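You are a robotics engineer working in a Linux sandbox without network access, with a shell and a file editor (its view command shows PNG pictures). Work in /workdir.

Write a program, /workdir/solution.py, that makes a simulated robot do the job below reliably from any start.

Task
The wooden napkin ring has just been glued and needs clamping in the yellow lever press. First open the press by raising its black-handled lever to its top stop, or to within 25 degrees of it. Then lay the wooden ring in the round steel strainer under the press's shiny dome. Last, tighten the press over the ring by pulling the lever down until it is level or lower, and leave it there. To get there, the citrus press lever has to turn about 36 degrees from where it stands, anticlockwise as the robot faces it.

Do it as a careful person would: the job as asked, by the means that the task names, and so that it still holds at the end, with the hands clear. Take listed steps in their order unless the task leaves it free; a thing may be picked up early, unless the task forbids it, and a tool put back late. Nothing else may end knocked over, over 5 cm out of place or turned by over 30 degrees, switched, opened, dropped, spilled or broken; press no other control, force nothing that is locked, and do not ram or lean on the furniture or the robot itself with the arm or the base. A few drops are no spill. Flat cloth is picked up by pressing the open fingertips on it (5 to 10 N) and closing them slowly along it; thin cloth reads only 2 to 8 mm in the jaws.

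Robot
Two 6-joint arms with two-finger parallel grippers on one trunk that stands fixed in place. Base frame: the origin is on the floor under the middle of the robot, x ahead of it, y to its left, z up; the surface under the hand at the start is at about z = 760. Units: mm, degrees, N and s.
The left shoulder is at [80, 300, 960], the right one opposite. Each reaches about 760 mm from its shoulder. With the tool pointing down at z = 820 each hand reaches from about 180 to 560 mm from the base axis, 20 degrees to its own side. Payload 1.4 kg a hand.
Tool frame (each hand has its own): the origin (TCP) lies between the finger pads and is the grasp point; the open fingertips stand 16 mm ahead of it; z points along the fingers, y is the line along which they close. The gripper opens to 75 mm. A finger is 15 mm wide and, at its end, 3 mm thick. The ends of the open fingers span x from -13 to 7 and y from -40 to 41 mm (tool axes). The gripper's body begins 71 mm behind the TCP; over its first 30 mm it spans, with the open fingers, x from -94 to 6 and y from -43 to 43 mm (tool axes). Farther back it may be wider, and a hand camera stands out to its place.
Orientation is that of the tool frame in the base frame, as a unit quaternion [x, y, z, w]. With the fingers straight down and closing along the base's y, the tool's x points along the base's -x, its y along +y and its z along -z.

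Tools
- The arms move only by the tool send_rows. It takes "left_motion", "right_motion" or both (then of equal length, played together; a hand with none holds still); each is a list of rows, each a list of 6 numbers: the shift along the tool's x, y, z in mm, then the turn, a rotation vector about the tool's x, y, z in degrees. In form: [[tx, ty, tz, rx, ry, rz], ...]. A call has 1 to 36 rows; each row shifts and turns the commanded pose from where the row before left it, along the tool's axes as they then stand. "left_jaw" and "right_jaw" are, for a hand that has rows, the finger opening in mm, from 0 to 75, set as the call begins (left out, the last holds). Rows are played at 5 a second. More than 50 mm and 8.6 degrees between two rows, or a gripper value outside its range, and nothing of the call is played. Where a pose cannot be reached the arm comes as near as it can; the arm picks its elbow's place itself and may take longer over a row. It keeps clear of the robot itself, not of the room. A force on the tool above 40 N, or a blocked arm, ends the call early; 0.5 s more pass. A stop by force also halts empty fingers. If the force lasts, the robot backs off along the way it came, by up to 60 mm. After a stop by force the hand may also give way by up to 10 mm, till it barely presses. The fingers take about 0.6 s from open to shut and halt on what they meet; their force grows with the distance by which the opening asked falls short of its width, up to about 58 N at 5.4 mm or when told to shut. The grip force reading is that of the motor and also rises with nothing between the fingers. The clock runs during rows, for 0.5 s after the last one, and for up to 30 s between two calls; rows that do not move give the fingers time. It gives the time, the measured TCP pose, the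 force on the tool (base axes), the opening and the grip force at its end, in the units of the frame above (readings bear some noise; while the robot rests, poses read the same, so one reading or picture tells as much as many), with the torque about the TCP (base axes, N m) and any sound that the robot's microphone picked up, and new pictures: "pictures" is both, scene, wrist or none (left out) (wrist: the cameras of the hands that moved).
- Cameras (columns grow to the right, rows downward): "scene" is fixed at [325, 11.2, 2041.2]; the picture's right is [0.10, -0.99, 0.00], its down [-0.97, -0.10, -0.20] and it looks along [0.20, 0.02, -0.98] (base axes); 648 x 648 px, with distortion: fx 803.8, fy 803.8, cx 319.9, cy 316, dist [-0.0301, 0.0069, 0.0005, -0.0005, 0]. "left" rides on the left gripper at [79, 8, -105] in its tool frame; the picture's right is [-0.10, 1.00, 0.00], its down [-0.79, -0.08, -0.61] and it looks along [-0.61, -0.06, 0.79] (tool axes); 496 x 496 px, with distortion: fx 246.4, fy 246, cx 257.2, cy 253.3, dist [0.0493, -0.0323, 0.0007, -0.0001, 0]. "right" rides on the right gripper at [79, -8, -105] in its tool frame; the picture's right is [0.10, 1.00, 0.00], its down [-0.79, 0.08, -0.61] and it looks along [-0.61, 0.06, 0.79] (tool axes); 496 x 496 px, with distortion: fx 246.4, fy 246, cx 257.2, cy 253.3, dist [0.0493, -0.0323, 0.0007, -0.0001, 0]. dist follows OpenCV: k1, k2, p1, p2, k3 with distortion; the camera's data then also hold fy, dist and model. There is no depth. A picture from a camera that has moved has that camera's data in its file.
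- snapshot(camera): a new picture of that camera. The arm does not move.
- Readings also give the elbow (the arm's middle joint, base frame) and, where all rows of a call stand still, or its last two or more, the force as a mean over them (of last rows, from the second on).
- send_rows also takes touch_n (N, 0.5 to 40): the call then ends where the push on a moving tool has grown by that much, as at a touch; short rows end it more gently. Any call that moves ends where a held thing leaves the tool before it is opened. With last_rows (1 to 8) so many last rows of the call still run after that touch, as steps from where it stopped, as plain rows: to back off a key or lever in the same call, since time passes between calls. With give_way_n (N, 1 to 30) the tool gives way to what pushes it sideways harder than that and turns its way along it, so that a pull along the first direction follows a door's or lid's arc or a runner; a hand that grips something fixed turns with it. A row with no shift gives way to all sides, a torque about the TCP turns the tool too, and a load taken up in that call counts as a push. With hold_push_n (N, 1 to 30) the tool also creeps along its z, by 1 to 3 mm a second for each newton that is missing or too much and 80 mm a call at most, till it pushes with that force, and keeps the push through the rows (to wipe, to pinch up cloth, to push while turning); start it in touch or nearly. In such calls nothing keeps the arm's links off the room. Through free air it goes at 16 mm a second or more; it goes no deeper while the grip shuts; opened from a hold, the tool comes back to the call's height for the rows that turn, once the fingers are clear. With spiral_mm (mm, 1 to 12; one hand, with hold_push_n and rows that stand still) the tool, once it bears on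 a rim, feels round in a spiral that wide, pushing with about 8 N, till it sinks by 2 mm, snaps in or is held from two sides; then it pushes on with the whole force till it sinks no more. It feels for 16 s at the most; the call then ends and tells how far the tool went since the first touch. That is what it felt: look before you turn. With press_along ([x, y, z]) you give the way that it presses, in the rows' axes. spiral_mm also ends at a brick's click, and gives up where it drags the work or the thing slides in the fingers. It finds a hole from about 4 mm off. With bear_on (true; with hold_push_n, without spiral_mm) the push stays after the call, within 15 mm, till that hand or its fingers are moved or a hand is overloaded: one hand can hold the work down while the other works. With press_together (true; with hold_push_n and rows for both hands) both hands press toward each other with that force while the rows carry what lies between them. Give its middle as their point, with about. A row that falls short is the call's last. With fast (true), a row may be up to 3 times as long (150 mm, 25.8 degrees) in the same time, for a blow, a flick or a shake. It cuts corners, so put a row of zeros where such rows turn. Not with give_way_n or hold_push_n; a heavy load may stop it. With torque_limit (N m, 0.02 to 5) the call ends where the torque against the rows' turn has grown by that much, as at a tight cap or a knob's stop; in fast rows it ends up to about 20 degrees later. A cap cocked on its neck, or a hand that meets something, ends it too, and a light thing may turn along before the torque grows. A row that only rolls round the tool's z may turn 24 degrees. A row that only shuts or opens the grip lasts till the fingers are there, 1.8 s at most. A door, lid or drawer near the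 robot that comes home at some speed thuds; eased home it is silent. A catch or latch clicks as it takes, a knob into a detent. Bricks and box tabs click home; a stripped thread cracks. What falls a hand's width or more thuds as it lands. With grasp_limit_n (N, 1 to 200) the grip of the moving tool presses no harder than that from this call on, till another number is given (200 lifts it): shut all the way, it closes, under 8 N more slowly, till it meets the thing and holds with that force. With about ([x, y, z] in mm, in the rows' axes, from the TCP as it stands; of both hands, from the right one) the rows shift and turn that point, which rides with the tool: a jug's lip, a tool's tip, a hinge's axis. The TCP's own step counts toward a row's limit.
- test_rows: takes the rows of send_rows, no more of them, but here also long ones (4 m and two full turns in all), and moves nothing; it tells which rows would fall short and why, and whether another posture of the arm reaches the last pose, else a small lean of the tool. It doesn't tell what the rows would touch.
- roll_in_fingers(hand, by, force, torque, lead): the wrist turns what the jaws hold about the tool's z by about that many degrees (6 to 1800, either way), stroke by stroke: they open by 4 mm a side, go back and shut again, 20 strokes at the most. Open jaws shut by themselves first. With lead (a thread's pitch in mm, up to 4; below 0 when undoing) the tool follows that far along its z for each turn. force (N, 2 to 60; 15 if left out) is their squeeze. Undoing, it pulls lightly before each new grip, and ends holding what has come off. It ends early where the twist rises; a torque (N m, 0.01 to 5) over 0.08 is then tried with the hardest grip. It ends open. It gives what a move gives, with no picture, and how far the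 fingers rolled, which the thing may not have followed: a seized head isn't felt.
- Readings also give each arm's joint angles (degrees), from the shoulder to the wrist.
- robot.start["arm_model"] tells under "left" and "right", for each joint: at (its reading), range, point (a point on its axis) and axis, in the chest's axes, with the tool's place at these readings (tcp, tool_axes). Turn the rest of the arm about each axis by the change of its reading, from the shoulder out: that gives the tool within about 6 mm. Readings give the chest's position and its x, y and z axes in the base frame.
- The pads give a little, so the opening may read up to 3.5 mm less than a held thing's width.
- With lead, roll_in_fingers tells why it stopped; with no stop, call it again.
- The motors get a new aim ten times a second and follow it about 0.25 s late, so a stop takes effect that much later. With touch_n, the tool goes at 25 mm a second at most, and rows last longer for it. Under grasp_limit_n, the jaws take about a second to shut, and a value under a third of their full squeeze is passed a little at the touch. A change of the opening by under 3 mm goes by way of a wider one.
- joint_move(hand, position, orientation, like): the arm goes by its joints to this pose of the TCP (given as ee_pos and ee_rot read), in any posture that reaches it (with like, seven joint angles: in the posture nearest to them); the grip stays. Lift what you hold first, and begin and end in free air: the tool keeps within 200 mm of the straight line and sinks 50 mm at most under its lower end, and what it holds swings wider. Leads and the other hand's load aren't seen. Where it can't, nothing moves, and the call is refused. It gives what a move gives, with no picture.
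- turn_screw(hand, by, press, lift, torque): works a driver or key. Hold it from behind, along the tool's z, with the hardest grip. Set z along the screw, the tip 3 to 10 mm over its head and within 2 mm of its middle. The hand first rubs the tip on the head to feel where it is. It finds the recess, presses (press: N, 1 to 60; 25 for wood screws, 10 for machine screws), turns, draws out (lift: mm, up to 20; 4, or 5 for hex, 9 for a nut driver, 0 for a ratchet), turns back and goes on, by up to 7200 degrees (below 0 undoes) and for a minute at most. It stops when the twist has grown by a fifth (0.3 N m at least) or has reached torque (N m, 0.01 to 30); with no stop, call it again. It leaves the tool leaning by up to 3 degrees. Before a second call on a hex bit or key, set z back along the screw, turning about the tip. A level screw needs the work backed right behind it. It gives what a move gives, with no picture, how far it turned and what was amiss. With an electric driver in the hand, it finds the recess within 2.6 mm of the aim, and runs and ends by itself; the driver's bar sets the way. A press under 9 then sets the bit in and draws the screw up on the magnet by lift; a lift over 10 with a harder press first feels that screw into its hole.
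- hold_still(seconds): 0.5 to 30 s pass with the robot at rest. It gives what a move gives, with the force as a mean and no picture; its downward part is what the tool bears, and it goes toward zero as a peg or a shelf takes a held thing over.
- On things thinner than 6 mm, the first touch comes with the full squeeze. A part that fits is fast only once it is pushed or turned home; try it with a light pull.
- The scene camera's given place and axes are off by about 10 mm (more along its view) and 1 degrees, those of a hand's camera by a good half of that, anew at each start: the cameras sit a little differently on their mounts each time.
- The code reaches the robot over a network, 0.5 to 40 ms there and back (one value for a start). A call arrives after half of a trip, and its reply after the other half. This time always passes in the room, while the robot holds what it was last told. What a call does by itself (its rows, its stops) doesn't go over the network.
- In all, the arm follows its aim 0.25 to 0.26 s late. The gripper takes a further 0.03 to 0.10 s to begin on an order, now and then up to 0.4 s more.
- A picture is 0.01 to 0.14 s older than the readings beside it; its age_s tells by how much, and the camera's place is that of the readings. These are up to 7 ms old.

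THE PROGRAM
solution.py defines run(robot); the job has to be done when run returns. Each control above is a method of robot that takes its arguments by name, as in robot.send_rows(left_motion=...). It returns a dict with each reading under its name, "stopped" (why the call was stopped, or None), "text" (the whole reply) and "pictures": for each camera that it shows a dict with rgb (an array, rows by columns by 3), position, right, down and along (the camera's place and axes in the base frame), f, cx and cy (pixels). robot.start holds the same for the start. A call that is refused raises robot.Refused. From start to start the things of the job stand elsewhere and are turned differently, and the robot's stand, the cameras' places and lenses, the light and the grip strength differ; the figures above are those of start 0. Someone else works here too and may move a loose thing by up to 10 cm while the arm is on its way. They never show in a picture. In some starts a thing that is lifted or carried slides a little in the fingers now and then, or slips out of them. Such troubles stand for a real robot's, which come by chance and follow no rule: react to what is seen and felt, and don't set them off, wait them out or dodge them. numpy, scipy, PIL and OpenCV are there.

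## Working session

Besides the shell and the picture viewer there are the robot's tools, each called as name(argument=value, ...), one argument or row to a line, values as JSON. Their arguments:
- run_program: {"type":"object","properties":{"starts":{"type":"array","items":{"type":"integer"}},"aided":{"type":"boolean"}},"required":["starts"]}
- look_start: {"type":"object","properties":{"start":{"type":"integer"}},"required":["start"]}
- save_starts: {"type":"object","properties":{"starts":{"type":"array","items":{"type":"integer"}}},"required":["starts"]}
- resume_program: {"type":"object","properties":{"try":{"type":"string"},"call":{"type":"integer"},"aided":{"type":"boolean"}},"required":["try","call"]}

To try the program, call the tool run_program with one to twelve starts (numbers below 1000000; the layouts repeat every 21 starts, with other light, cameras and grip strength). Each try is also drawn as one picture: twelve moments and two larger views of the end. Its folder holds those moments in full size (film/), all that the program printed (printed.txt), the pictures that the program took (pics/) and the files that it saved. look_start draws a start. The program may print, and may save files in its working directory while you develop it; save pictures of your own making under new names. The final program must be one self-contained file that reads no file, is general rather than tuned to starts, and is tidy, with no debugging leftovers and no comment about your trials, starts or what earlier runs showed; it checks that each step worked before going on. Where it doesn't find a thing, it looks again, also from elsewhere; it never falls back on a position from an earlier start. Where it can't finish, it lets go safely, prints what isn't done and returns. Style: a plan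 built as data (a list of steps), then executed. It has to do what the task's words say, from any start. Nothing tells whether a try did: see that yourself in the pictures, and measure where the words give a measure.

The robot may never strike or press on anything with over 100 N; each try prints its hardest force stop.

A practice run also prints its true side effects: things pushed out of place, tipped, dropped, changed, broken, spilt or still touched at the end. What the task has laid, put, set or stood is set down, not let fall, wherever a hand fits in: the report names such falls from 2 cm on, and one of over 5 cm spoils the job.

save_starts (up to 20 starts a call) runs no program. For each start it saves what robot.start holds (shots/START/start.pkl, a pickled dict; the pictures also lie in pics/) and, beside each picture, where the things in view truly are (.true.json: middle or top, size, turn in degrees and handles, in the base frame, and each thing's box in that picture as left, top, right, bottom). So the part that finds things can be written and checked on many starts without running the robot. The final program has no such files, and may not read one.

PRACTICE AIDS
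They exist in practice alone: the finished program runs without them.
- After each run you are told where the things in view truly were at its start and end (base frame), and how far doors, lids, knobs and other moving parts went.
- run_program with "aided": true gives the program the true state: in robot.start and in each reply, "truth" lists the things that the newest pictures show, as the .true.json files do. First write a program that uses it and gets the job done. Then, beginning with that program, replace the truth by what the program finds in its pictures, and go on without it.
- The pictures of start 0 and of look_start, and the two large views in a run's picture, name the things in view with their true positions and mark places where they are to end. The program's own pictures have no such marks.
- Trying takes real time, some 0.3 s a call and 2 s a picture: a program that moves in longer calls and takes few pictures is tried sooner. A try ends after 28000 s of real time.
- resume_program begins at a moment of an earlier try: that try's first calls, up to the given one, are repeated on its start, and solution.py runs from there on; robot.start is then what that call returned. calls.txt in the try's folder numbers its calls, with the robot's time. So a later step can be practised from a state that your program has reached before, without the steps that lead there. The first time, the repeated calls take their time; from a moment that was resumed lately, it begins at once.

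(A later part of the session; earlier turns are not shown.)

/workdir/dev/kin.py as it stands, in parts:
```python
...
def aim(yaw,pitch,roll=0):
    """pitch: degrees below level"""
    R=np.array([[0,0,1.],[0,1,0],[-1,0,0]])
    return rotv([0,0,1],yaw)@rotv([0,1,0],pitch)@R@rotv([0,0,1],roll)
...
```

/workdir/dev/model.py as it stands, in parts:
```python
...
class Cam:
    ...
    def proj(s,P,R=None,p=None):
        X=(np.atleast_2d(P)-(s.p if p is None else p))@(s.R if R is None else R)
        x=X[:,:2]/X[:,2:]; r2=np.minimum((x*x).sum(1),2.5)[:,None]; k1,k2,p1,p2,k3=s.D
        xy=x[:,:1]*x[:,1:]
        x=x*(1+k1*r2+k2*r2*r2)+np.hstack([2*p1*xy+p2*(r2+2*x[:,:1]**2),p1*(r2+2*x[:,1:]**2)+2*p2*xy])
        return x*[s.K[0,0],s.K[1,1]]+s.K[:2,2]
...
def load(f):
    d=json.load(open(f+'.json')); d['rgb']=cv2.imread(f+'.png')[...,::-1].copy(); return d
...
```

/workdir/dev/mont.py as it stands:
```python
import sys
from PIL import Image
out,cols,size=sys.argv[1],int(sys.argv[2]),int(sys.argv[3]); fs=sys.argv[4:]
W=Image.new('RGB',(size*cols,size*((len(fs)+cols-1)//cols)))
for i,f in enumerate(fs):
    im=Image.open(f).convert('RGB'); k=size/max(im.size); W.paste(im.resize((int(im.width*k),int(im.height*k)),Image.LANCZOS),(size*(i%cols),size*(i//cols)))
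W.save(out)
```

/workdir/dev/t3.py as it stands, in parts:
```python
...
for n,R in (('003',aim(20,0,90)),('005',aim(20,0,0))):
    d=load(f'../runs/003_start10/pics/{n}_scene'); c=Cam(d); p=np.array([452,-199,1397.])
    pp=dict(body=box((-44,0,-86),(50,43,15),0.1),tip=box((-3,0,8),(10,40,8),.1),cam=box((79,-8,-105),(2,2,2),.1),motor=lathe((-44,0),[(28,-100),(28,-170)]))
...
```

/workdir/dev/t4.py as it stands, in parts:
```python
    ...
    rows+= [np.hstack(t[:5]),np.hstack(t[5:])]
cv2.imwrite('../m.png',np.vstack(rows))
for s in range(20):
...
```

run_program(
  starts=[0,2,8,14,16],
  aided=true,
)

```text
start 0: the program ran to its end; ended at 20 s after 12 calls; force stops 0; side effects: none; picture: runs/004_start0/film.png
truly, at the start (base frame, mm): citrus press lever middle [597.0, 24.0, 1202.0], turned to 46.3 degrees (shut 0.0, open 100.0); napkin ring middle [489.0, -201.0, 774.0], turned 70.0 degrees; shop towel middle [457.0, 273.0, 769.0], its own corners [[499.0, 294.0, 761.0], [517.0, 375.0, 762.0], [345.0, 301.0, 748.0], [394.0, 182.0, 762.0]], 60% lying open; gray battery pack middle [550.0, 500.0, 789.0], turned -95.0 degrees; citrus press middle [557.0, 50.0, 952.0], turned 0.0 degrees; hose clamp middle [657.0, -177.0, 766.0], turned 90.0 degrees; press cup middle [557.0, 44.0, 1001.0], slid to 51.0 (shut 0.0, open 110.0); fan rotor middle [720.0, -370.0, 935.0], turned to 0.0 degrees (shut 0.0, open 360.0); axial fan middle [720.0, -380.0, 930.0], turned -180.0 degrees; teal battery pack middle [540.0, 650.0, 789.0], turned -95.0 degrees; axial fan dial middle [720.0, -380.0, 1109.0], turned to 0.0 degrees (shut 0.0, open 90.0)
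truly, at the end (base frame, mm): citrus press lever middle [597.0, 24.0, 1202.0], turned to 46.3 degrees (shut 0.0, open 100.0); napkin ring middle [489.0, -201.0, 774.0], turned 70.0 degrees; shop towel middle [457.0, 273.0, 769.0], its own corners [[499.0, 294.0, 761.0], [517.0, 375.0, 762.0], [345.0, 301.0, 748.0], [394.0, 182.0, 762.0]], 60% lying open; gray battery pack middle [550.0, 500.0, 789.0], turned -95.0 degrees; citrus press middle [557.0, 50.0, 952.0], turned 0.0 degrees; press cup middle [557.0, 44.0, 1001.0], slid to 51.0 (shut 0.0, open 110.0); teal battery pack middle [540.0, 650.0, 789.0], turned -95.0 degrees
truly, parts that move: citrus press lever turns from 0 (shut) to 100 (open) degrees: 46.3 at the start, 46.3 to 46.3 on the way, 46.3 at the end; press cup slides from 0 (shut) to 110 (open) mm: 51 at the start, 51 to 51 on the way, 51 at the end; fan rotor turns from 0 (shut) to 360 (open) degrees: 0 at the start, 0 to 0 on the way, 0 at the end; axial fan dial turns from 0 (shut) to 90 (open) degrees: 0 at the start, 0 to 0 on the way, 0 at the end
right t 2.0 cmd [ 300. -330. 1000.] off [3.5 1.4 1.2] rot [-0.1  0.2 -0.2] F [1.8, -0.7, 4.1] gap 75.0 q [-11.6, -27.3, 0.0, 124.1, 50.3, 78.1, -17.9] None
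right t 4.4 cmd [ 396.5  -86.7 1140. ] off [-1.8 -2.4  3.3] rot [ 0.4 -0.1  0.1] F [-2.4, -1.8, -1.9] gap 75.0 q [32.0, 3.0, 0.0, 72.4, 59.3, 89.5, -0.1] None
right t 5.9 cmd [ 413.4  -76.  1020. ] off [ 3.9  0.6 -0.8] rot [-0.   0.5 -0.3] F [2.7, 1.3, 0.5] gap 75.0 q [32.1, -6.8, 0.0, 120.5, 6.8, 89.9, 0.2] None
right t 7.1 cmd [455.6 -49.2 975. ] off [ 0.7 -0.8  7.3] rot [ 0.2 -0.3 -0.1] F [-0.3, 0.3, 1.9] gap 75.0 q [32.2, 3.3, 0.0, 131.6, -28.2, 89.9, 0.0] None
right t 8.1 cmd [ 413.4  -76.  1020. ] off [ 0.2  0.9 -2.6] rot [-0.2  0.6  0.1] F [0.1, -0.6, -2.9] gap 75.0 q [32.4, -7.3, 0.0, 121.2, 6.7, 89.8, 0.0] None
right t 9.6 cmd [ 395.  -235.2  954. ] off [ 1.3 -1.1  2. ] rot [-0.1 -0.5 -0.1] F [-5.5, 1.1, -2.9] gap 75.0 q [8.9, -6.1, 0.0, 120.1, 31.0, 83.8, -9.1] None
right t 10.9 cmd [ 423.2 -224.9  874. ] off [ 1.3 -0.3  2.8] rot [ 0.2 -0.1  0.1] F [-2.0, -1.4, 1.8] gap 75.0 q [10.4, 9.8, 0.0, 120.7, 19.7, 85.0, -8.3] None
right t 12.1 cmd [ 456.1 -213.   819. ] off [ 5.1 -0.5  5.1] rot [-0.4 -0.7 -0.1] F [-0.9, -1.0, 2.6] gap 75.0 q [10.6, 18.6, 0.0, 130.4, -11.1, 84.2, -7.3] None
right t 13.7 cmd [ 395.  -235.2  974. ] off [ 0.8 -1.4 -4.6] rot [-0.1  0.4  0. ] F [-0.2, 1.0, -2.9] gap 75.0 q [8.8, -6.0, 0.0, 116.6, 35.3, 83.6, -9.3] None
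right t 16.0 cmd [ 330. -150. 1300.] off [-2.8 -0.1 -3.4] rot [-0.3  0.7 -0.1] F [-1.2, -1.3, -5.1] gap 75.0 q [40.0, -32.6, 0.0, 96.5, 27.0, 110.1, 0.3] None
right t 19.2 cmd [ 400.  -20. 1450.] off [-1.5 -5.  -5.5] rot [-3.  -1.2 -0.2] F [0.1, -1.1, 0.7] gap 44.0 q [42.0, 16.9, 0.0, 18.9, 54.2, 112.2, 86.6] None
right t 19.9 cmd [ 400.  -20. 1450.] off [-2.5 -5.8 -4.9] rot [79.1 28.3  0.2] F [-0.6, -0.9, -1.0] gap 44.0 q [42.0, 18.0, 0.0, 16.2, 55.3, 112.2, 83.8] None

start 2: the program ran to its end; ended at 13 s after 9 calls; force stops 0; side effects: none; picture: runs/004_start2/film.png
truly, at the start (base frame, mm): citrus press lever middle [622.0, -26.0, 1202.0], turned to 46.3 degrees (shut 0.0, open 100.0); napkin ring middle [527.0, -280.0, 774.0], turned -149.0 degrees; press strainer top [582.0, -35.0, 906.0], turned 0.0 degrees; shop towel middle [507.0, 223.0, 769.0], its own corners [[549.0, 244.0, 761.0], [567.0, 325.0, 762.0], [395.0, 251.0, 748.0], [444.0, 132.0, 762.0]], 60% lying open; gray battery pack middle [600.0, 450.0, 789.0], turned -95.0 degrees; hose clamp middle [682.0, -227.0, 766.0], turned 90.0 degrees; citrus press middle [582.0, 0.0, 952.0], turned 0.0 degrees; press cup middle [582.0, -6.0, 1001.0], slid to 51.0 (shut 0.0, open 110.0); teal battery pack middle [590.0, 600.0, 789.0], turned -95.0 degrees; fan rotor middle [770.0, -420.0, 935.0], turned to 0.0 degrees (shut 0.0, open 360.0); axial fan middle [770.0, -430.0, 930.0], turned -180.0 degrees
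truly, at the end (base frame, mm): citrus press lever middle [622.0, -26.0, 1202.0], turned to 46.3 degrees (shut 0.0, open 100.0); napkin ring middle [527.0, -280.0, 774.0], turned -149.0 degrees; shop towel middle [507.0, 223.0, 769.0], its own corners [[549.0, 244.0, 761.0], [567.0, 325.0, 762.0], [395.0, 251.0, 748.0], [444.0, 132.0, 762.0]], 60% lying open; gray battery pack middle [600.0, 450.0, 789.0], turned -95.0 degrees; hose clamp middle [682.0, -227.0, 766.0], turned 90.0 degrees; citrus press middle [582.0, 0.0, 952.0], turned 0.0 degrees; press cup middle [582.0, -6.0, 1001.0], slid to 51.0 (shut 0.0, open 110.0); fan rotor middle [770.0, -420.0, 935.0], turned to 0.0 degrees (shut 0.0, open 360.0); axial fan middle [770.0, -430.0, 930.0], turned -180.0 degrees; teal battery pack middle [590.0, 600.0, 789.0], turned -95.0 degrees; axial fan dial middle [770.0, -430.0, 1109.0], turned to 0.0 degrees (shut 0.0, open 90.0)
truly, parts that move: citrus press lever turns from 0 (shut) to 100 (open) degrees: 46.3 at the start, 46.3 to 46.3 on the way, 46.3 at the end; press cup slides from 0 (shut) to 110 (open) mm: 51 at the start, 51 to 51 on the way, 51 at the end; fan rotor turns from 0 (shut) to 360 (open) degrees: 0 at the start, 0 to 0 on the way, 0 at the end; axial fan dial turns from 0 (shut) to 90 (open) degrees: 0 at the start, 0 to 0 on the way, 0 at the end
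right t 2.0 cmd [ 300. -330. 1000.] off [-0.4 -0.1  0.3] rot [-0.   0.6 -0.1] F [3.4, 0.9, 1.5] gap 75.1 q [-12.3, -27.8, 0.0, 124.4, 51.0, 77.7, -18.7] None
right t 4.1 cmd [ 412.6 -121.  1140. ] off [0.8 2.  1.6] rot [ 0.6 -0.5  0.2] F [-3.2, -1.4, -4.1] gap 75.1 q [27.0, 2.7, 0.0, 73.4, 58.2, 89.7, 0.1] None
right t 5.6 cmd [ 430.4 -112.  1020. ] off [ 0.8  0.6 -1.8] rot [-0.1  0.6  0.1] F [3.1, 2.7, 1.3] gap 75.1 q [26.8, -8.0, 0.0, 121.6, 7.0, 89.8, 0.1] None
right t 6.8 cmd [475.  -89.3 975. ] off [0.2 0.7 4.1] rot [ 0.2 -0.3  0.1] F [0.5, 0.7, 1.0] gap 75.1 q [26.9, 3.1, 0.0, 132.6, -29.1, 89.9, 0.0] None
right t 7.7 cmd [ 430.4 -112.  1020. ] off [ 0.3  1.  -4.7] rot [-0.1  0.5  0.2] F [1.5, 0.9, -1.8] gap 75.1 q [27.0, -8.0, 0.0, 122.3, 6.2, 89.8, 0.0] None
right t 9.4 cmd [ 433.  -314.2  954. ] off [-0.6  2.1  0.5] rot [-0.3 -0.3 -0.3] F [-2.9, 1.3, -2.0] gap 75.1 q [-5.8, 2.0, 0.0, 112.2, 33.2, 75.8, -21.4] None
right t 10.7 cmd [ 461.2 -303.9  874. ] off [-4.7  1.2  0.7] rot [0.3 0.6 0.2] F [-4.1, -0.1, -0.6] gap 75.1 q [-3.1, 16.3, 0.0, 112.5, 23.9, 78.4, -20.2] None
right t 11.9 cmd [ 494.1 -292.   819. ] off [ 2.1 -2.3  4.9] rot [-0.3 -0.7  0.1] F [1.0, 0.0, 1.6] gap 75.1 q [-3.2, 23.7, 0.0, 122.1, -6.0, 75.0, -17.8] None
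right t 13.4 cmd [ 433.  -314.2  974. ] off [-3.5  1.7 -6.2] rot [0.2 0.7 0. ] F [-3.6, 1.5, -3.2] gap 75.1 q [-6.0, 1.8, 0.0, 109.0, 37.7, 75.3, -21.7] None

start 8: the program ran to its end; ended at 13 s after 9 calls; force stops 0; side effects: none; picture: runs/004_start8/film.png
truly, at the start (base frame, mm): citrus press lever middle [551.0, 74.0, 1202.0], turned to 46.3 degrees (shut 0.0, open 100.0); napkin ring middle [472.0, -89.0, 774.0], turned 29.0 degrees; press strainer top [511.0, 65.0, 906.0], turned 0.0 degrees; shop towel middle [407.0, 323.0, 769.0], its own corners [[449.0, 344.0, 761.0], [467.0, 425.0, 762.0], [295.0, 351.0, 748.0], [344.0, 232.0, 762.0]], 60% lying open; citrus press middle [511.0, 100.0, 952.0], turned 0.0 degrees; press cup middle [511.0, 94.0, 1001.0], slid to 51.0 (shut 0.0, open 110.0); axial fan middle [670.0, -330.0, 930.0], turned -180.0 degrees; gray battery pack middle [500.0, 550.0, 789.0], turned -95.0 degrees; hose clamp middle [611.0, -127.0, 766.0], turned 90.0 degrees; axial fan dial middle [670.0, -330.0, 1109.0], turned to 0.0 degrees (shut 0.0, open 90.0)
truly, at the end (base frame, mm): citrus press lever middle [551.0, 74.0, 1202.0], turned to 46.3 degrees (shut 0.0, open 100.0); napkin ring middle [472.0, -89.0, 774.0], turned 29.0 degrees; press strainer top [511.0, 65.0, 906.0], turned 0.0 degrees; shop towel middle [407.0, 323.0, 769.0], its own corners [[449.0, 344.0, 761.0], [467.0, 425.0, 762.0], [295.0, 351.0, 748.0], [344.0, 232.0, 762.0]], 60% lying open; citrus press middle [511.0, 100.0, 952.0], turned 0.0 degrees; press cup middle [511.0, 94.0, 1001.0], slid to 51.0 (shut 0.0, open 110.0); gray battery pack middle [500.0, 550.0, 789.0], turned -95.0 degrees; hose clamp middle [611.0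, -127.0, 766.0], turned 90.0 degrees; axial fan middle [670.0, -330.0, 930.0], turned -180.0 degrees; axial fan dial middle [670.0, -330.0, 1109.0], turned to 0.0 degrees (shut 0.0, open 90.0); teal battery pack middle [490.0, 700.0, 789.0], turned -95.0 degrees
truly, parts that move: citrus press lever turns from 0 (shut) to 100 (open) degrees: 46.3 at the start, 46.3 to 46.3 on the way, 46.3 at the end; press cup slides from 0 (shut) to 110 (open) mm: 51 at the start, 51 to 51 on the way, 51 at the end; axial fan dial turns from 0 (shut) to 90 (open) degrees: 0 at the start, 0 to 0 on the way, 0 at the end; fan rotor turns from 0 (shut) to 360 (open) degrees: 0 at the start, 0 to 0 on the way, 0 at the end
right t 2.0 cmd [ 300. -330. 1000.] off [ 1.8 -1.4  1.9] rot [-0.2  0.1 -0.3] F [1.5, 0.9, 1.0] gap 74.9 q [-12.6, -27.6, 0.0, 124.2, 50.5, 77.6, -18.6] None
right t 4.3 cmd [ 363.3  -54.5 1140. ] off [-1.4  1.2 -0.9] rot [ 0.3 -0.2  0.1] F [-2.6, -3.1, -4.1] gap 74.9 q [39.2, 1.2, 0.0, 75.4, 58.1, 90.0, 0.2] None
right t 5.9 cmd [ 378.9  -41.9 1020. ] off [ 0.6  1.  -1.3] rot [-0.2  0.4 -0.2] F [1.0, 2.0, 1.0] gap 74.9 q [39.1, -9.1, 0.0, 122.4, 7.2, 90.2, 0.2] None
right t 7.0 cmd [417.7 -10.5 975. ] off [2.3 2.7 4.3] rot [ 0.5 -0.5 -0.1] F [-0.4, 1.0, 2.1] gap 74.9 q [39.1, 2.6, 0.0, 133.4, -29.7, 90.2, 0.1] None
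right t 7.9 cmd [ 378.9  -41.9 1020. ] off [-1.3  1.  -8.2] rot [-0.2  0.3  0. ] F [-1.1, -0.1, -3.8] gap 74.9 q [39.3, -9.2, 0.0, 124.2, 5.4, 90.3, 0.2] None
right t 9.2 cmd [ 383.  -134.6  954. ] off [-0.1  2.9 -1.9] rot [0.1 0.1 0.2] F [0.1, 1.2, -0.3] gap 74.9 q [27.5, -1.1, 0.0, 116.2, 29.8, 90.0, 0.2] None
right t 10.6 cmd [ 409.7 -120.9  874. ] off [-1.   0.5 -1.5] rot [-0.2  0.5  0. ] F [-4.1, -1.8, -0.4] gap 74.9 q [27.2, 14.5, 0.0, 115.7, 20.2, 90.0, 0.0] None
right t 11.7 cmd [ 440.8 -105.   819. ] off [3.2 1.6 5.5] rot [ 0.3 -0.5 -0.2] F [0.5, 1.5, 1.5] gap 74.9 q [27.1, 21.9, 0.0, 125.5, -9.9, 90.1, 0.1] None
right t 13.2 cmd [ 383.  -134.6  974. ] off [-0.9  0.2 -5.2] rot [-0.5  0.7  0.1] F [-4.3, -1.8, -3.3] gap 74.9 q [27.3, -1.4, 0.0, 112.3, 34.9, 90.1, 0.1] None

start 14: the program ran to its end; ended at 14 s after 9 calls; force stops 0; side effects: none; picture: runs/004_start14/film.png
truly, at the start (base frame, mm): citrus press lever middle [631.0, -26.0, 1202.0], turned to 46.3 degrees (shut 0.0, open 100.0); napkin ring middle [569.0, -218.0, 774.0], turned -51.0 degrees; press strainer top [591.0, -35.0, 906.0], turned 0.0 degrees; shop towel middle [457.0, 223.0, 769.0], its own corners [[499.0, 244.0, 761.0], [517.0, 325.0, 762.0], [345.0, 251.0, 748.0], [394.0, 132.0, 762.0]], 60% lying open; gray battery pack middle [550.0, 450.0, 789.0], turned -95.0 degrees; hose clamp middle [691.0, -227.0, 766.0], turned 90.0 degrees; citrus press middle [591.0, 0.0, 952.0], turned 0.0 degrees; teal battery pack middle [540.0, 600.0, 789.0], turned -95.0 degrees; axial fan middle [720.0, -430.0, 930.0], turned -180.0 degrees; press cup middle [591.0, -6.0, 1001.0], slid to 51.0 (shut 0.0, open 110.0); axial fan dial middle [720.0, -430.0,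 1109.0], turned to 0.0 degrees (shut 0.0, open 90.0)
truly, at the end (base frame, mm): citrus press lever middle [631.0, -26.0, 1202.0], turned to 46.3 degrees (shut 0.0, open 100.0); napkin ring middle [569.0, -218.0, 774.0], turned -51.0 degrees; shop towel middle [457.0, 223.0, 769.0], its own corners [[499.0, 244.0, 761.0], [517.0, 325.0, 762.0], [345.0, 251.0, 748.0], [394.0, 132.0, 762.0]], 60% lying open; gray battery pack middle [550.0, 450.0, 789.0], turned -95.0 degrees; press cup middle [591.0, -6.0, 1001.0], slid to 51.0 (shut 0.0, open 110.0); hose clamp middle [691.0, -227.0, 766.0], turned 90.0 degrees; axial fan middle [720.0, -430.0, 930.0], turned -180.0 degrees; citrus press middle [591.0, 0.0, 952.0], turned 0.0 degrees; axial fan dial middle [720.0, -430.0, 1109.0], turned to 0.0 degrees (shut 0.0, open 90.0); teal battery pack middle [540.0, 600.0, 789.0], turned -95.0 degrees
truly, parts that move: citrus press lever turns from 0 (shut) to 100 (open) degrees: 46.3 at the start, 46.3 to 46.3 on the way, 46.3 at the end; press cup slides from 0 (shut) to 110 (open) mm: 51 at the start, 51 to 51 on the way, 51 at the end; axial fan dial turns from 0 (shut) to 90 (open) degrees: 0 at the start, 0 to 0 on the way, 0 at the end; fan rotor turns from 0 (shut) to 360 (open) degrees: 0 at the start, 0 to 0 on the way, 0 at the end
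right t 2.0 cmd [ 300. -330. 1000.] off [4.7 1.7 2.2] rot [-0.6 -0.6 -0.3] F [1.7, 0.8, 1.7] gap 75.1 q [-11.1, -27.9, 0.0, 124.6, 49.5, 78.7, -17.5] None
right t 4.4 cmd [ 421.  -119.8 1140. ] off [ 0.4 -0.7 -0.2] rot [ 0.  -0.1  0.4] F [-3.1, -2.4, -3.2] gap 75.1 q [26.3, 4.6, 0.0, 71.5, 58.9, 89.6, -0.4] None
right t 5.9 cmd [ 438.9 -110.9 1020. ] off [ 0.5 -0.9  0.1] rot [0.  0.7 0. ] F [5.8, 2.9, 3.0] gap 75.1 q [26.2, -6.4, 0.0, 119.8, 7.3, 89.7, 0.1] None
right t 7.1 cmd [483.6 -88.6 975. ] off [1.3 0.8 4.3] rot [ 0.4 -0.1 -0. ] F [0.8, 0.5, 2.6] gap 75.1 q [26.5, 5.0, 0.0, 130.5, -28.7, 89.8, 0.4] None
right t 8.2 cmd [ 438.9 -110.9 1020. ] off [-2.2 -0.5 -4.3] rot [-0.2  0.5  0.1] F [-2.7, -3.2, -3.6] gap 75.1 q [26.5, -6.9, 0.0, 121.4, 5.9, 89.9, 0.0] None
right t 9.8 cmd [ 475.  -252.2  954. ] off [-3.  -4.   3.4] rot [-0.1 -0.6 -0.4] F [-1.9, 0.4, -0.5] gap 75.1 q [3.9, 9.7, 0.0, 103.3, 32.5, 81.1, -13.1] None
right t 11.1 cmd [ 503.2 -241.9  874. ] off [-3.4 -2.1  3.8] rot [0.1 0.2 0.1] F [-5.2, -1.3, 0.9] gap 75.1 q [5.8, 24.5, 0.0, 100.7, 25.8, 82.9, -12.4] None
right t 12.2 cmd [ 536.1 -230.   819. ] off [ 0.3 -3.   6.8] rot [-0.3 -0.7 -0. ] F [-2.4, -1.5, 3.3] gap 75.1 q [5.9, 30.5, 0.0, 110.9, -3.1, 81.0, -10.8] None
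right t 13.8 cmd [ 475.  -252.2  974. ] off [ 1.5 -0.9 -4.2] rot [ 0.   0.7 -0.1] F [-0.1, 1.1, -3.8] gap 75.1 q [4.2, 11.5, 0.0, 97.9, 37.4, 81.0, -12.8] None

start 16: the program ran to its end; ended at 13 s after 9 calls; force stops 0; side effects: none; picture: runs/004_start16/film.png
truly, at the start (base frame, mm): citrus press lever middle [540.0, -86.0, 1202.0], turned to 46.3 degrees (shut 0.0, open 100.0); napkin ring middle [406.0, -326.0, 774.0], turned 72.0 degrees; press strainer top [500.0, -95.0, 906.0], turned 0.0 degrees; shop towel middle [457.0, 223.0, 769.0], its own corners [[499.0, 244.0, 761.0], [517.0, 325.0, 762.0], [345.0, 251.0, 748.0], [394.0, 132.0, 762.0]], 60% lying open; hose clamp middle [600.0, -287.0, 766.0], turned 90.0 degrees; gray battery pack middle [550.0, 450.0, 789.0], turned -95.0 degrees; citrus press middle [500.0, -60.0, 952.0], turned 0.0 degrees; press cup middle [500.0, -66.0, 1001.0], slid to 51.0 (shut 0.0, open 110.0); fan rotor middle [720.0, -420.0, 935.0], turned to 0.0 degrees (shut 0.0, open 360.0); axial fan middle [720.0, -430.0, 930.0], turned -180.0 degrees; teal battery pack middle [540.0, 600.0, 789.0], turned -95.0 degrees; axial fan dial middle [720.0, -430.0, 1109.0], turned to 0.0 degrees (shut 0.0, open 90.0)
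truly, at the end (base frame, mm): citrus press lever middle [540.0, -86.0, 1202.0], turned to 46.3 degrees (shut 0.0, open 100.0); napkin ring middle [406.0, -326.0, 774.0], turned 72.0 degrees; shop towel middle [457.0, 223.0, 769.0], its own corners [[499.0, 244.0, 761.0], [517.0, 325.0, 762.0], [345.0, 251.0, 748.0], [394.0, 132.0, 762.0]], 60% lying open; gray battery pack middle [550.0, 450.0, 789.0], turned -95.0 degrees; press cup middle [500.0, -66.0, 1001.0], slid to 51.0 (shut 0.0, open 110.0); teal battery pack middle [540.0, 600.0, 789.0], turned -95.0 degrees; citrus press middle [500.0, -60.0, 952.0], turned 0.0 degrees; hose clamp middle [600.0, -287.0, 766.0], turned 90.0 degrees; fan rotor middle [720.0, -420.0, 935.0], turned to 0.0 degrees (shut 0.0, open 360.0); axial fan middle [720.0, -430.0, 930.0], turned -180.0 degrees; axial fan dial middle [720.0, -430.0, 1109.0], turned to 0.0 degrees (shut 0.0, open 90.0)
truly, parts that move: citrus press lever turns from 0 (shut) to 100 (open) degrees: 46.3 at the start, 46.3 to 46.3 on the way, 46.3 at the end; press cup slides from 0 (shut) to 110 (open) mm: 51 at the start, 51 to 51 on the way, 51 at the end; fan rotor turns from 0 (shut) to 360 (open) degrees: 0 at the start, 0 to 0 on the way, 0 at the end; axial fan dial turns from 0 (shut) to 90 (open) degrees: 0 at the start, 0 to 0 on the way, 0 at the end
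right t 2.0 cmd [ 300. -330. 1000.] off [-0.8  0.6  1.3] rot [-0.2  0.3 -0.3] F [1.6, 0.4, 2.7] gap 74.9 q [-12.0, -28.2, 0.0, 124.5, 50.9, 78.0, -18.2] None
right t 4.0 cmd [ 327.8 -175.2 1140. ] off [ 0.4  1.3 -1.4] rot [-0.1  0.  -0. ] F [0.4, -1.5, -0.6] gap 74.9 q [25.3, -17.5, 0.0, 90.8, 61.8, 90.3, 0.2] None
right t 5.5 cmd [ 345.9 -166.8 1020. ] off [ 0.3  0.5 -0.5] rot [-0.2  0.1 -0.1] F [2.9, 1.6, 1.6] gap 74.9 q [25.3, -32.5, 0.0, 137.2, 15.5, 90.5, 0.1] None
right t 6.7 cmd [ 391.2 -145.7  975. ] off [0.7 0.3 1.6] rot [-0.1 -0.3  0.2] F [-0.5, 1.3, 1.5] gap 74.9 q [25.0, -20.8, 0.0, 152.6, -25.0, 90.0, -0.3] None
right t 7.6 cmd [ 345.9 -166.8 1020. ] off [-2.4 -0.4 -6.9] rot [-0.2  0.5  0.2] F [-2.6, 0.4, -4.6] gap 74.9 q [25.0, -33.0, 0.0, 138.7, 14.9, 89.9, 0.0] None
right t 9.4 cmd [ 312.  -360.2  954. ] off [-0.7  2.7 -2.1] rot [-0.1  0.1 -0.2] F [-2.5, 1.5, -3.4] gap 74.9 q [-21.5, -20.9, 0.0, 130.9, 42.4, 68.0, -35.8] None
right t 10.7 cmd [ 340.2 -349.9  874. ] off [ 1.7 -0.3  2.7] rot [-0.  -0.8  0.2] F [-0.7, -0.7, 2.0] gap 74.9 q [-15.5, -6.8, 0.0, 137.3, 23.6, 72.9, -31.8] None
right t 11.9 cmd [ 373.1 -338.   819. ] off [ 2.2 -2.3  2.4] rot [-0.7 -0.6 -0.5] F [0.8, -1.9, 2.6] gap 74.9 q [-15.1, 4.0, 0.0, 148.8, -9.8, 68.0, -27.6] None
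right t 13.4 cmd [ 312.  -360.2  974. ] off [ 1.2  1.1 -5.7] rot [ 0.3  0.7 -0.2] F [-0.8, 2.8, -3.0] gap 74.9 q [-21.9, -20.1, 0.0, 126.5, 46.7, 67.5, -36.2] None
```

```bash
cd /workdir; ls runs/004_start0/pics | grep png | tr '\n' ' '; python3 dev/mont.py m.png 5 330 $(for s in 0 8 14; do ls runs/004_start$s/pics/{002,003,004,007,008}_right.png; done)
```

```text
000_left.png 000_right.png 000_scene.png 001_right.png 001_scene.png 002_right.png 003_right.png 004_right.png 008_right.png 009_right.png 013_scene.png 014_scene.png ls: cannot access 'runs/004_start0/pics/007_right.png': No such file or directory
ls: cannot access 'runs/004_start8/pics/007_right.png': No such file or directory
ls: cannot access 'runs/004_start14/pics/007_right.png': No such file or directory
```

View /workdir/m.png

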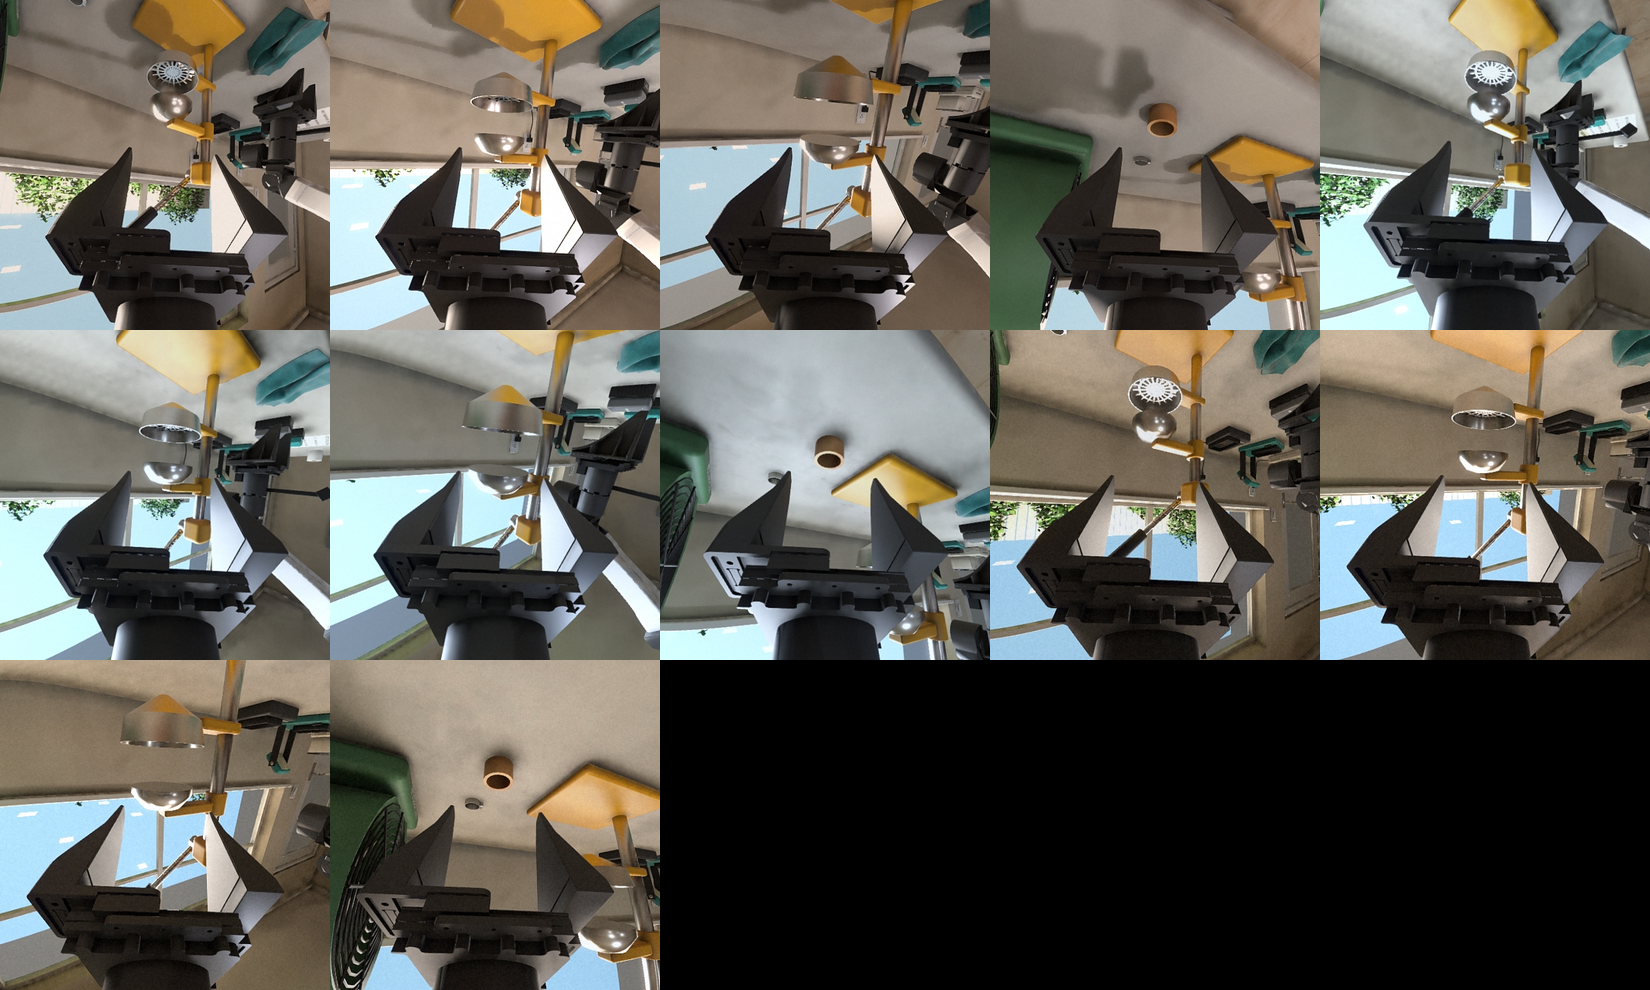

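```bash
cd /workdir/dev; cat > t5.py <<'E'
from model import *
d=load('../runs/004_start0/pics/013_scene'); c=Cam(d); p=np.array([398.5,-25,1444.5]); R=Rot.from_rotvec(np.radians([-3,-1.2,-.2])).as_matrix()@aim(20,0,90)
out=[]
for y in (22,):
    X,Z=np.meshgrid(np.arange(-120,110,.35),np.arange(30,-200,-.35))
    P=np.column_stack([X.ravel(),np.full(X.size,y),Z.ravel()])@R.T+p
    u=c.proj(P).astype(np.float32).reshape(*X.shape,2)
    im=cv2.remap(d['rgb'][...,::-1],u[...,0],u[...,1],cv2.INTER_CUBIC)
    im=(255*(im/255.)**.65).astype(np.uint8)
    for x in range(-120,110,20):
        cv2.putText(im,str(x),(int((x+120)/.35),12),0,.4,(0,0,255))
        for z in range(20,-200,-20):
            cv2.circle(im,(int((x+120)/.35),int((30-z)/.35)),1,(0,0,255),-1); cv2.putText(im,str(z),(0,int((30-z)/.35)),0,.4,(0,0,255))
    out.append(im)
print(R.T@(c.p-p))
# feature maps
t=[]
for f in ('004_start14/pics/002_right','004_start14/pics/008_right','004_start8/pics/008_right','004_start2/pics/003_right'):
    im=cv2.GaussianBlur(load('../runs/'+f)['rgb'],(0,0),.8)[:328].astype(np.float32); r,g,b=im.transpose(2,0,1)
    s=(r-b)/(r+10); h=(g-b)/np.maximum(r-b,1)
    t.append(cv2.applyColorMap(np.clip(s*255,0,255).astype(np.uint8),cv2.COLORMAP_TURBO))
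t=np.vstack([np.hstack(t[:2]),np.hstack(t[2:])])
cv2.imwrite('../m.png',np.hstack([out[0][:656],t]))
for s in range(20):
    d=load(f'../shots/{s}/pics/000_scene'); T={t['name']:t for t in json.load(open(f'../shots/{s}/pics/000_scene.true.json'))['things']}
    o=[]
    for n,q in (('citrus press',.25),('napkin ring',.2),('hose clamp',1)):
        x0,y0,x1,y1=T[n].get('box',[0,0,5,5]); px=d['rgb'][y0:y1,x0:x1].reshape(-1,3).astype(float)
        if n=='hose clamp': px=d['rgb'][y0-12:y1+12,x0-12:x1+12].reshape(-1,3).astype(float)
        k=np.argsort(px[:,2]-px[:,0])[:int(q*len(px))]; r,g,b=np.median(px[k],0)
        o.append(f'{r:.0f},{g:.0f},{b:.0f} s{(r-b)/r:.2f} h{(g-b)/max(r-b,1):.2f}')
    print(s,' | '.join(o))
E
python3 t5.py
```

```text
[ 25.24692713 599.17902657 -55.773352  ]
0 190,137,45 s0.76 h0.63 | 155,113,78 s0.50 h0.45 | 122,116,112 s0.08 h0.40
1 209,157,40 s0.81 h0.69 | 154,116,76 s0.51 h0.51 | 121,118,107 s0.12 h0.79
2 226,160,40 s0.82 h0.65 | 192,144,95 s0.51 h0.51 | 181,166,147 s0.19 h0.56
3 254,191,51 s0.80 h0.69 | 230,177,116 s0.50 h0.54 | 181,169,144 s0.20 h0.68
4 212,154,52 s0.75 h0.64 | 173,130,87 s0.50 h0.50 | 149,142,129 s0.13 h0.65
5 207,151,42 s0.80 h0.66 | 140,102,69 s0.51 h0.46 | 139,134,130 s0.06 h0.44
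6 211,151,40 s0.81 h0.65 | 203,150,99 s0.51 h0.49 | 180,169,149 s0.17 h0.65
7 231,176,60 s0.74 h0.68 | 167,127,88 s0.48 h0.50 | 149,148,144 s0.03 h0.80
8 151,109,26 s0.83 h0.66 | 136,104,70 s0.48 h0.52 | 125,121,114 s0.09 h0.64
9 186,130,33 s0.82 h0.63 | 172,129,89 s0.48 h0.48 | 138,128,113 s0.18 h0.61
10 189,140,45 s0.76 h0.66 | 170,134,96 s0.43 h0.52 | 149,145,134 s0.10 h0.73
11 189,136,44 s0.77 h0.63 | 168,129,87 s0.48 h0.52 | 110,104,93 s0.15 h0.65
12 189,131,30 s0.84 h0.64 | 152,112,74 s0.51 h0.50 | 116,104,87 s0.25 h0.59
13 188,134,47 s0.75 h0.62 | 162,122,87 s0.46 h0.47 | 152,142,129 s0.15 h0.57
14 176,116,27 s0.85 h0.60 | 168,122,77 s0.54 h0.49 | 144,125,103 s0.28 h0.54
15 213,151,37 s0.83 h0.65 | 170,125,80 s0.53 h0.50 | 123,114,96 s0.22 h0.67
16 228,170,46 s0.80 h0.68 | 189,140,88 s0.54 h0.52 | 152,145,128 s0.16 h0.71
17 190,143,39 s0.79 h0.69 | 152,119,82 s0.46 h0.53 | 119,117,107 s0.10 h0.83
18 215,162,49 s0.77 h0.68 | 179,139,94 s0.47 h0.53 | 147,146,136 s0.07 h0.91
19 205,148,40 s0.80 h0.65 | 123,100,75 s0.39 h0.52 | 125,120,108 s0.14 h0.71
```

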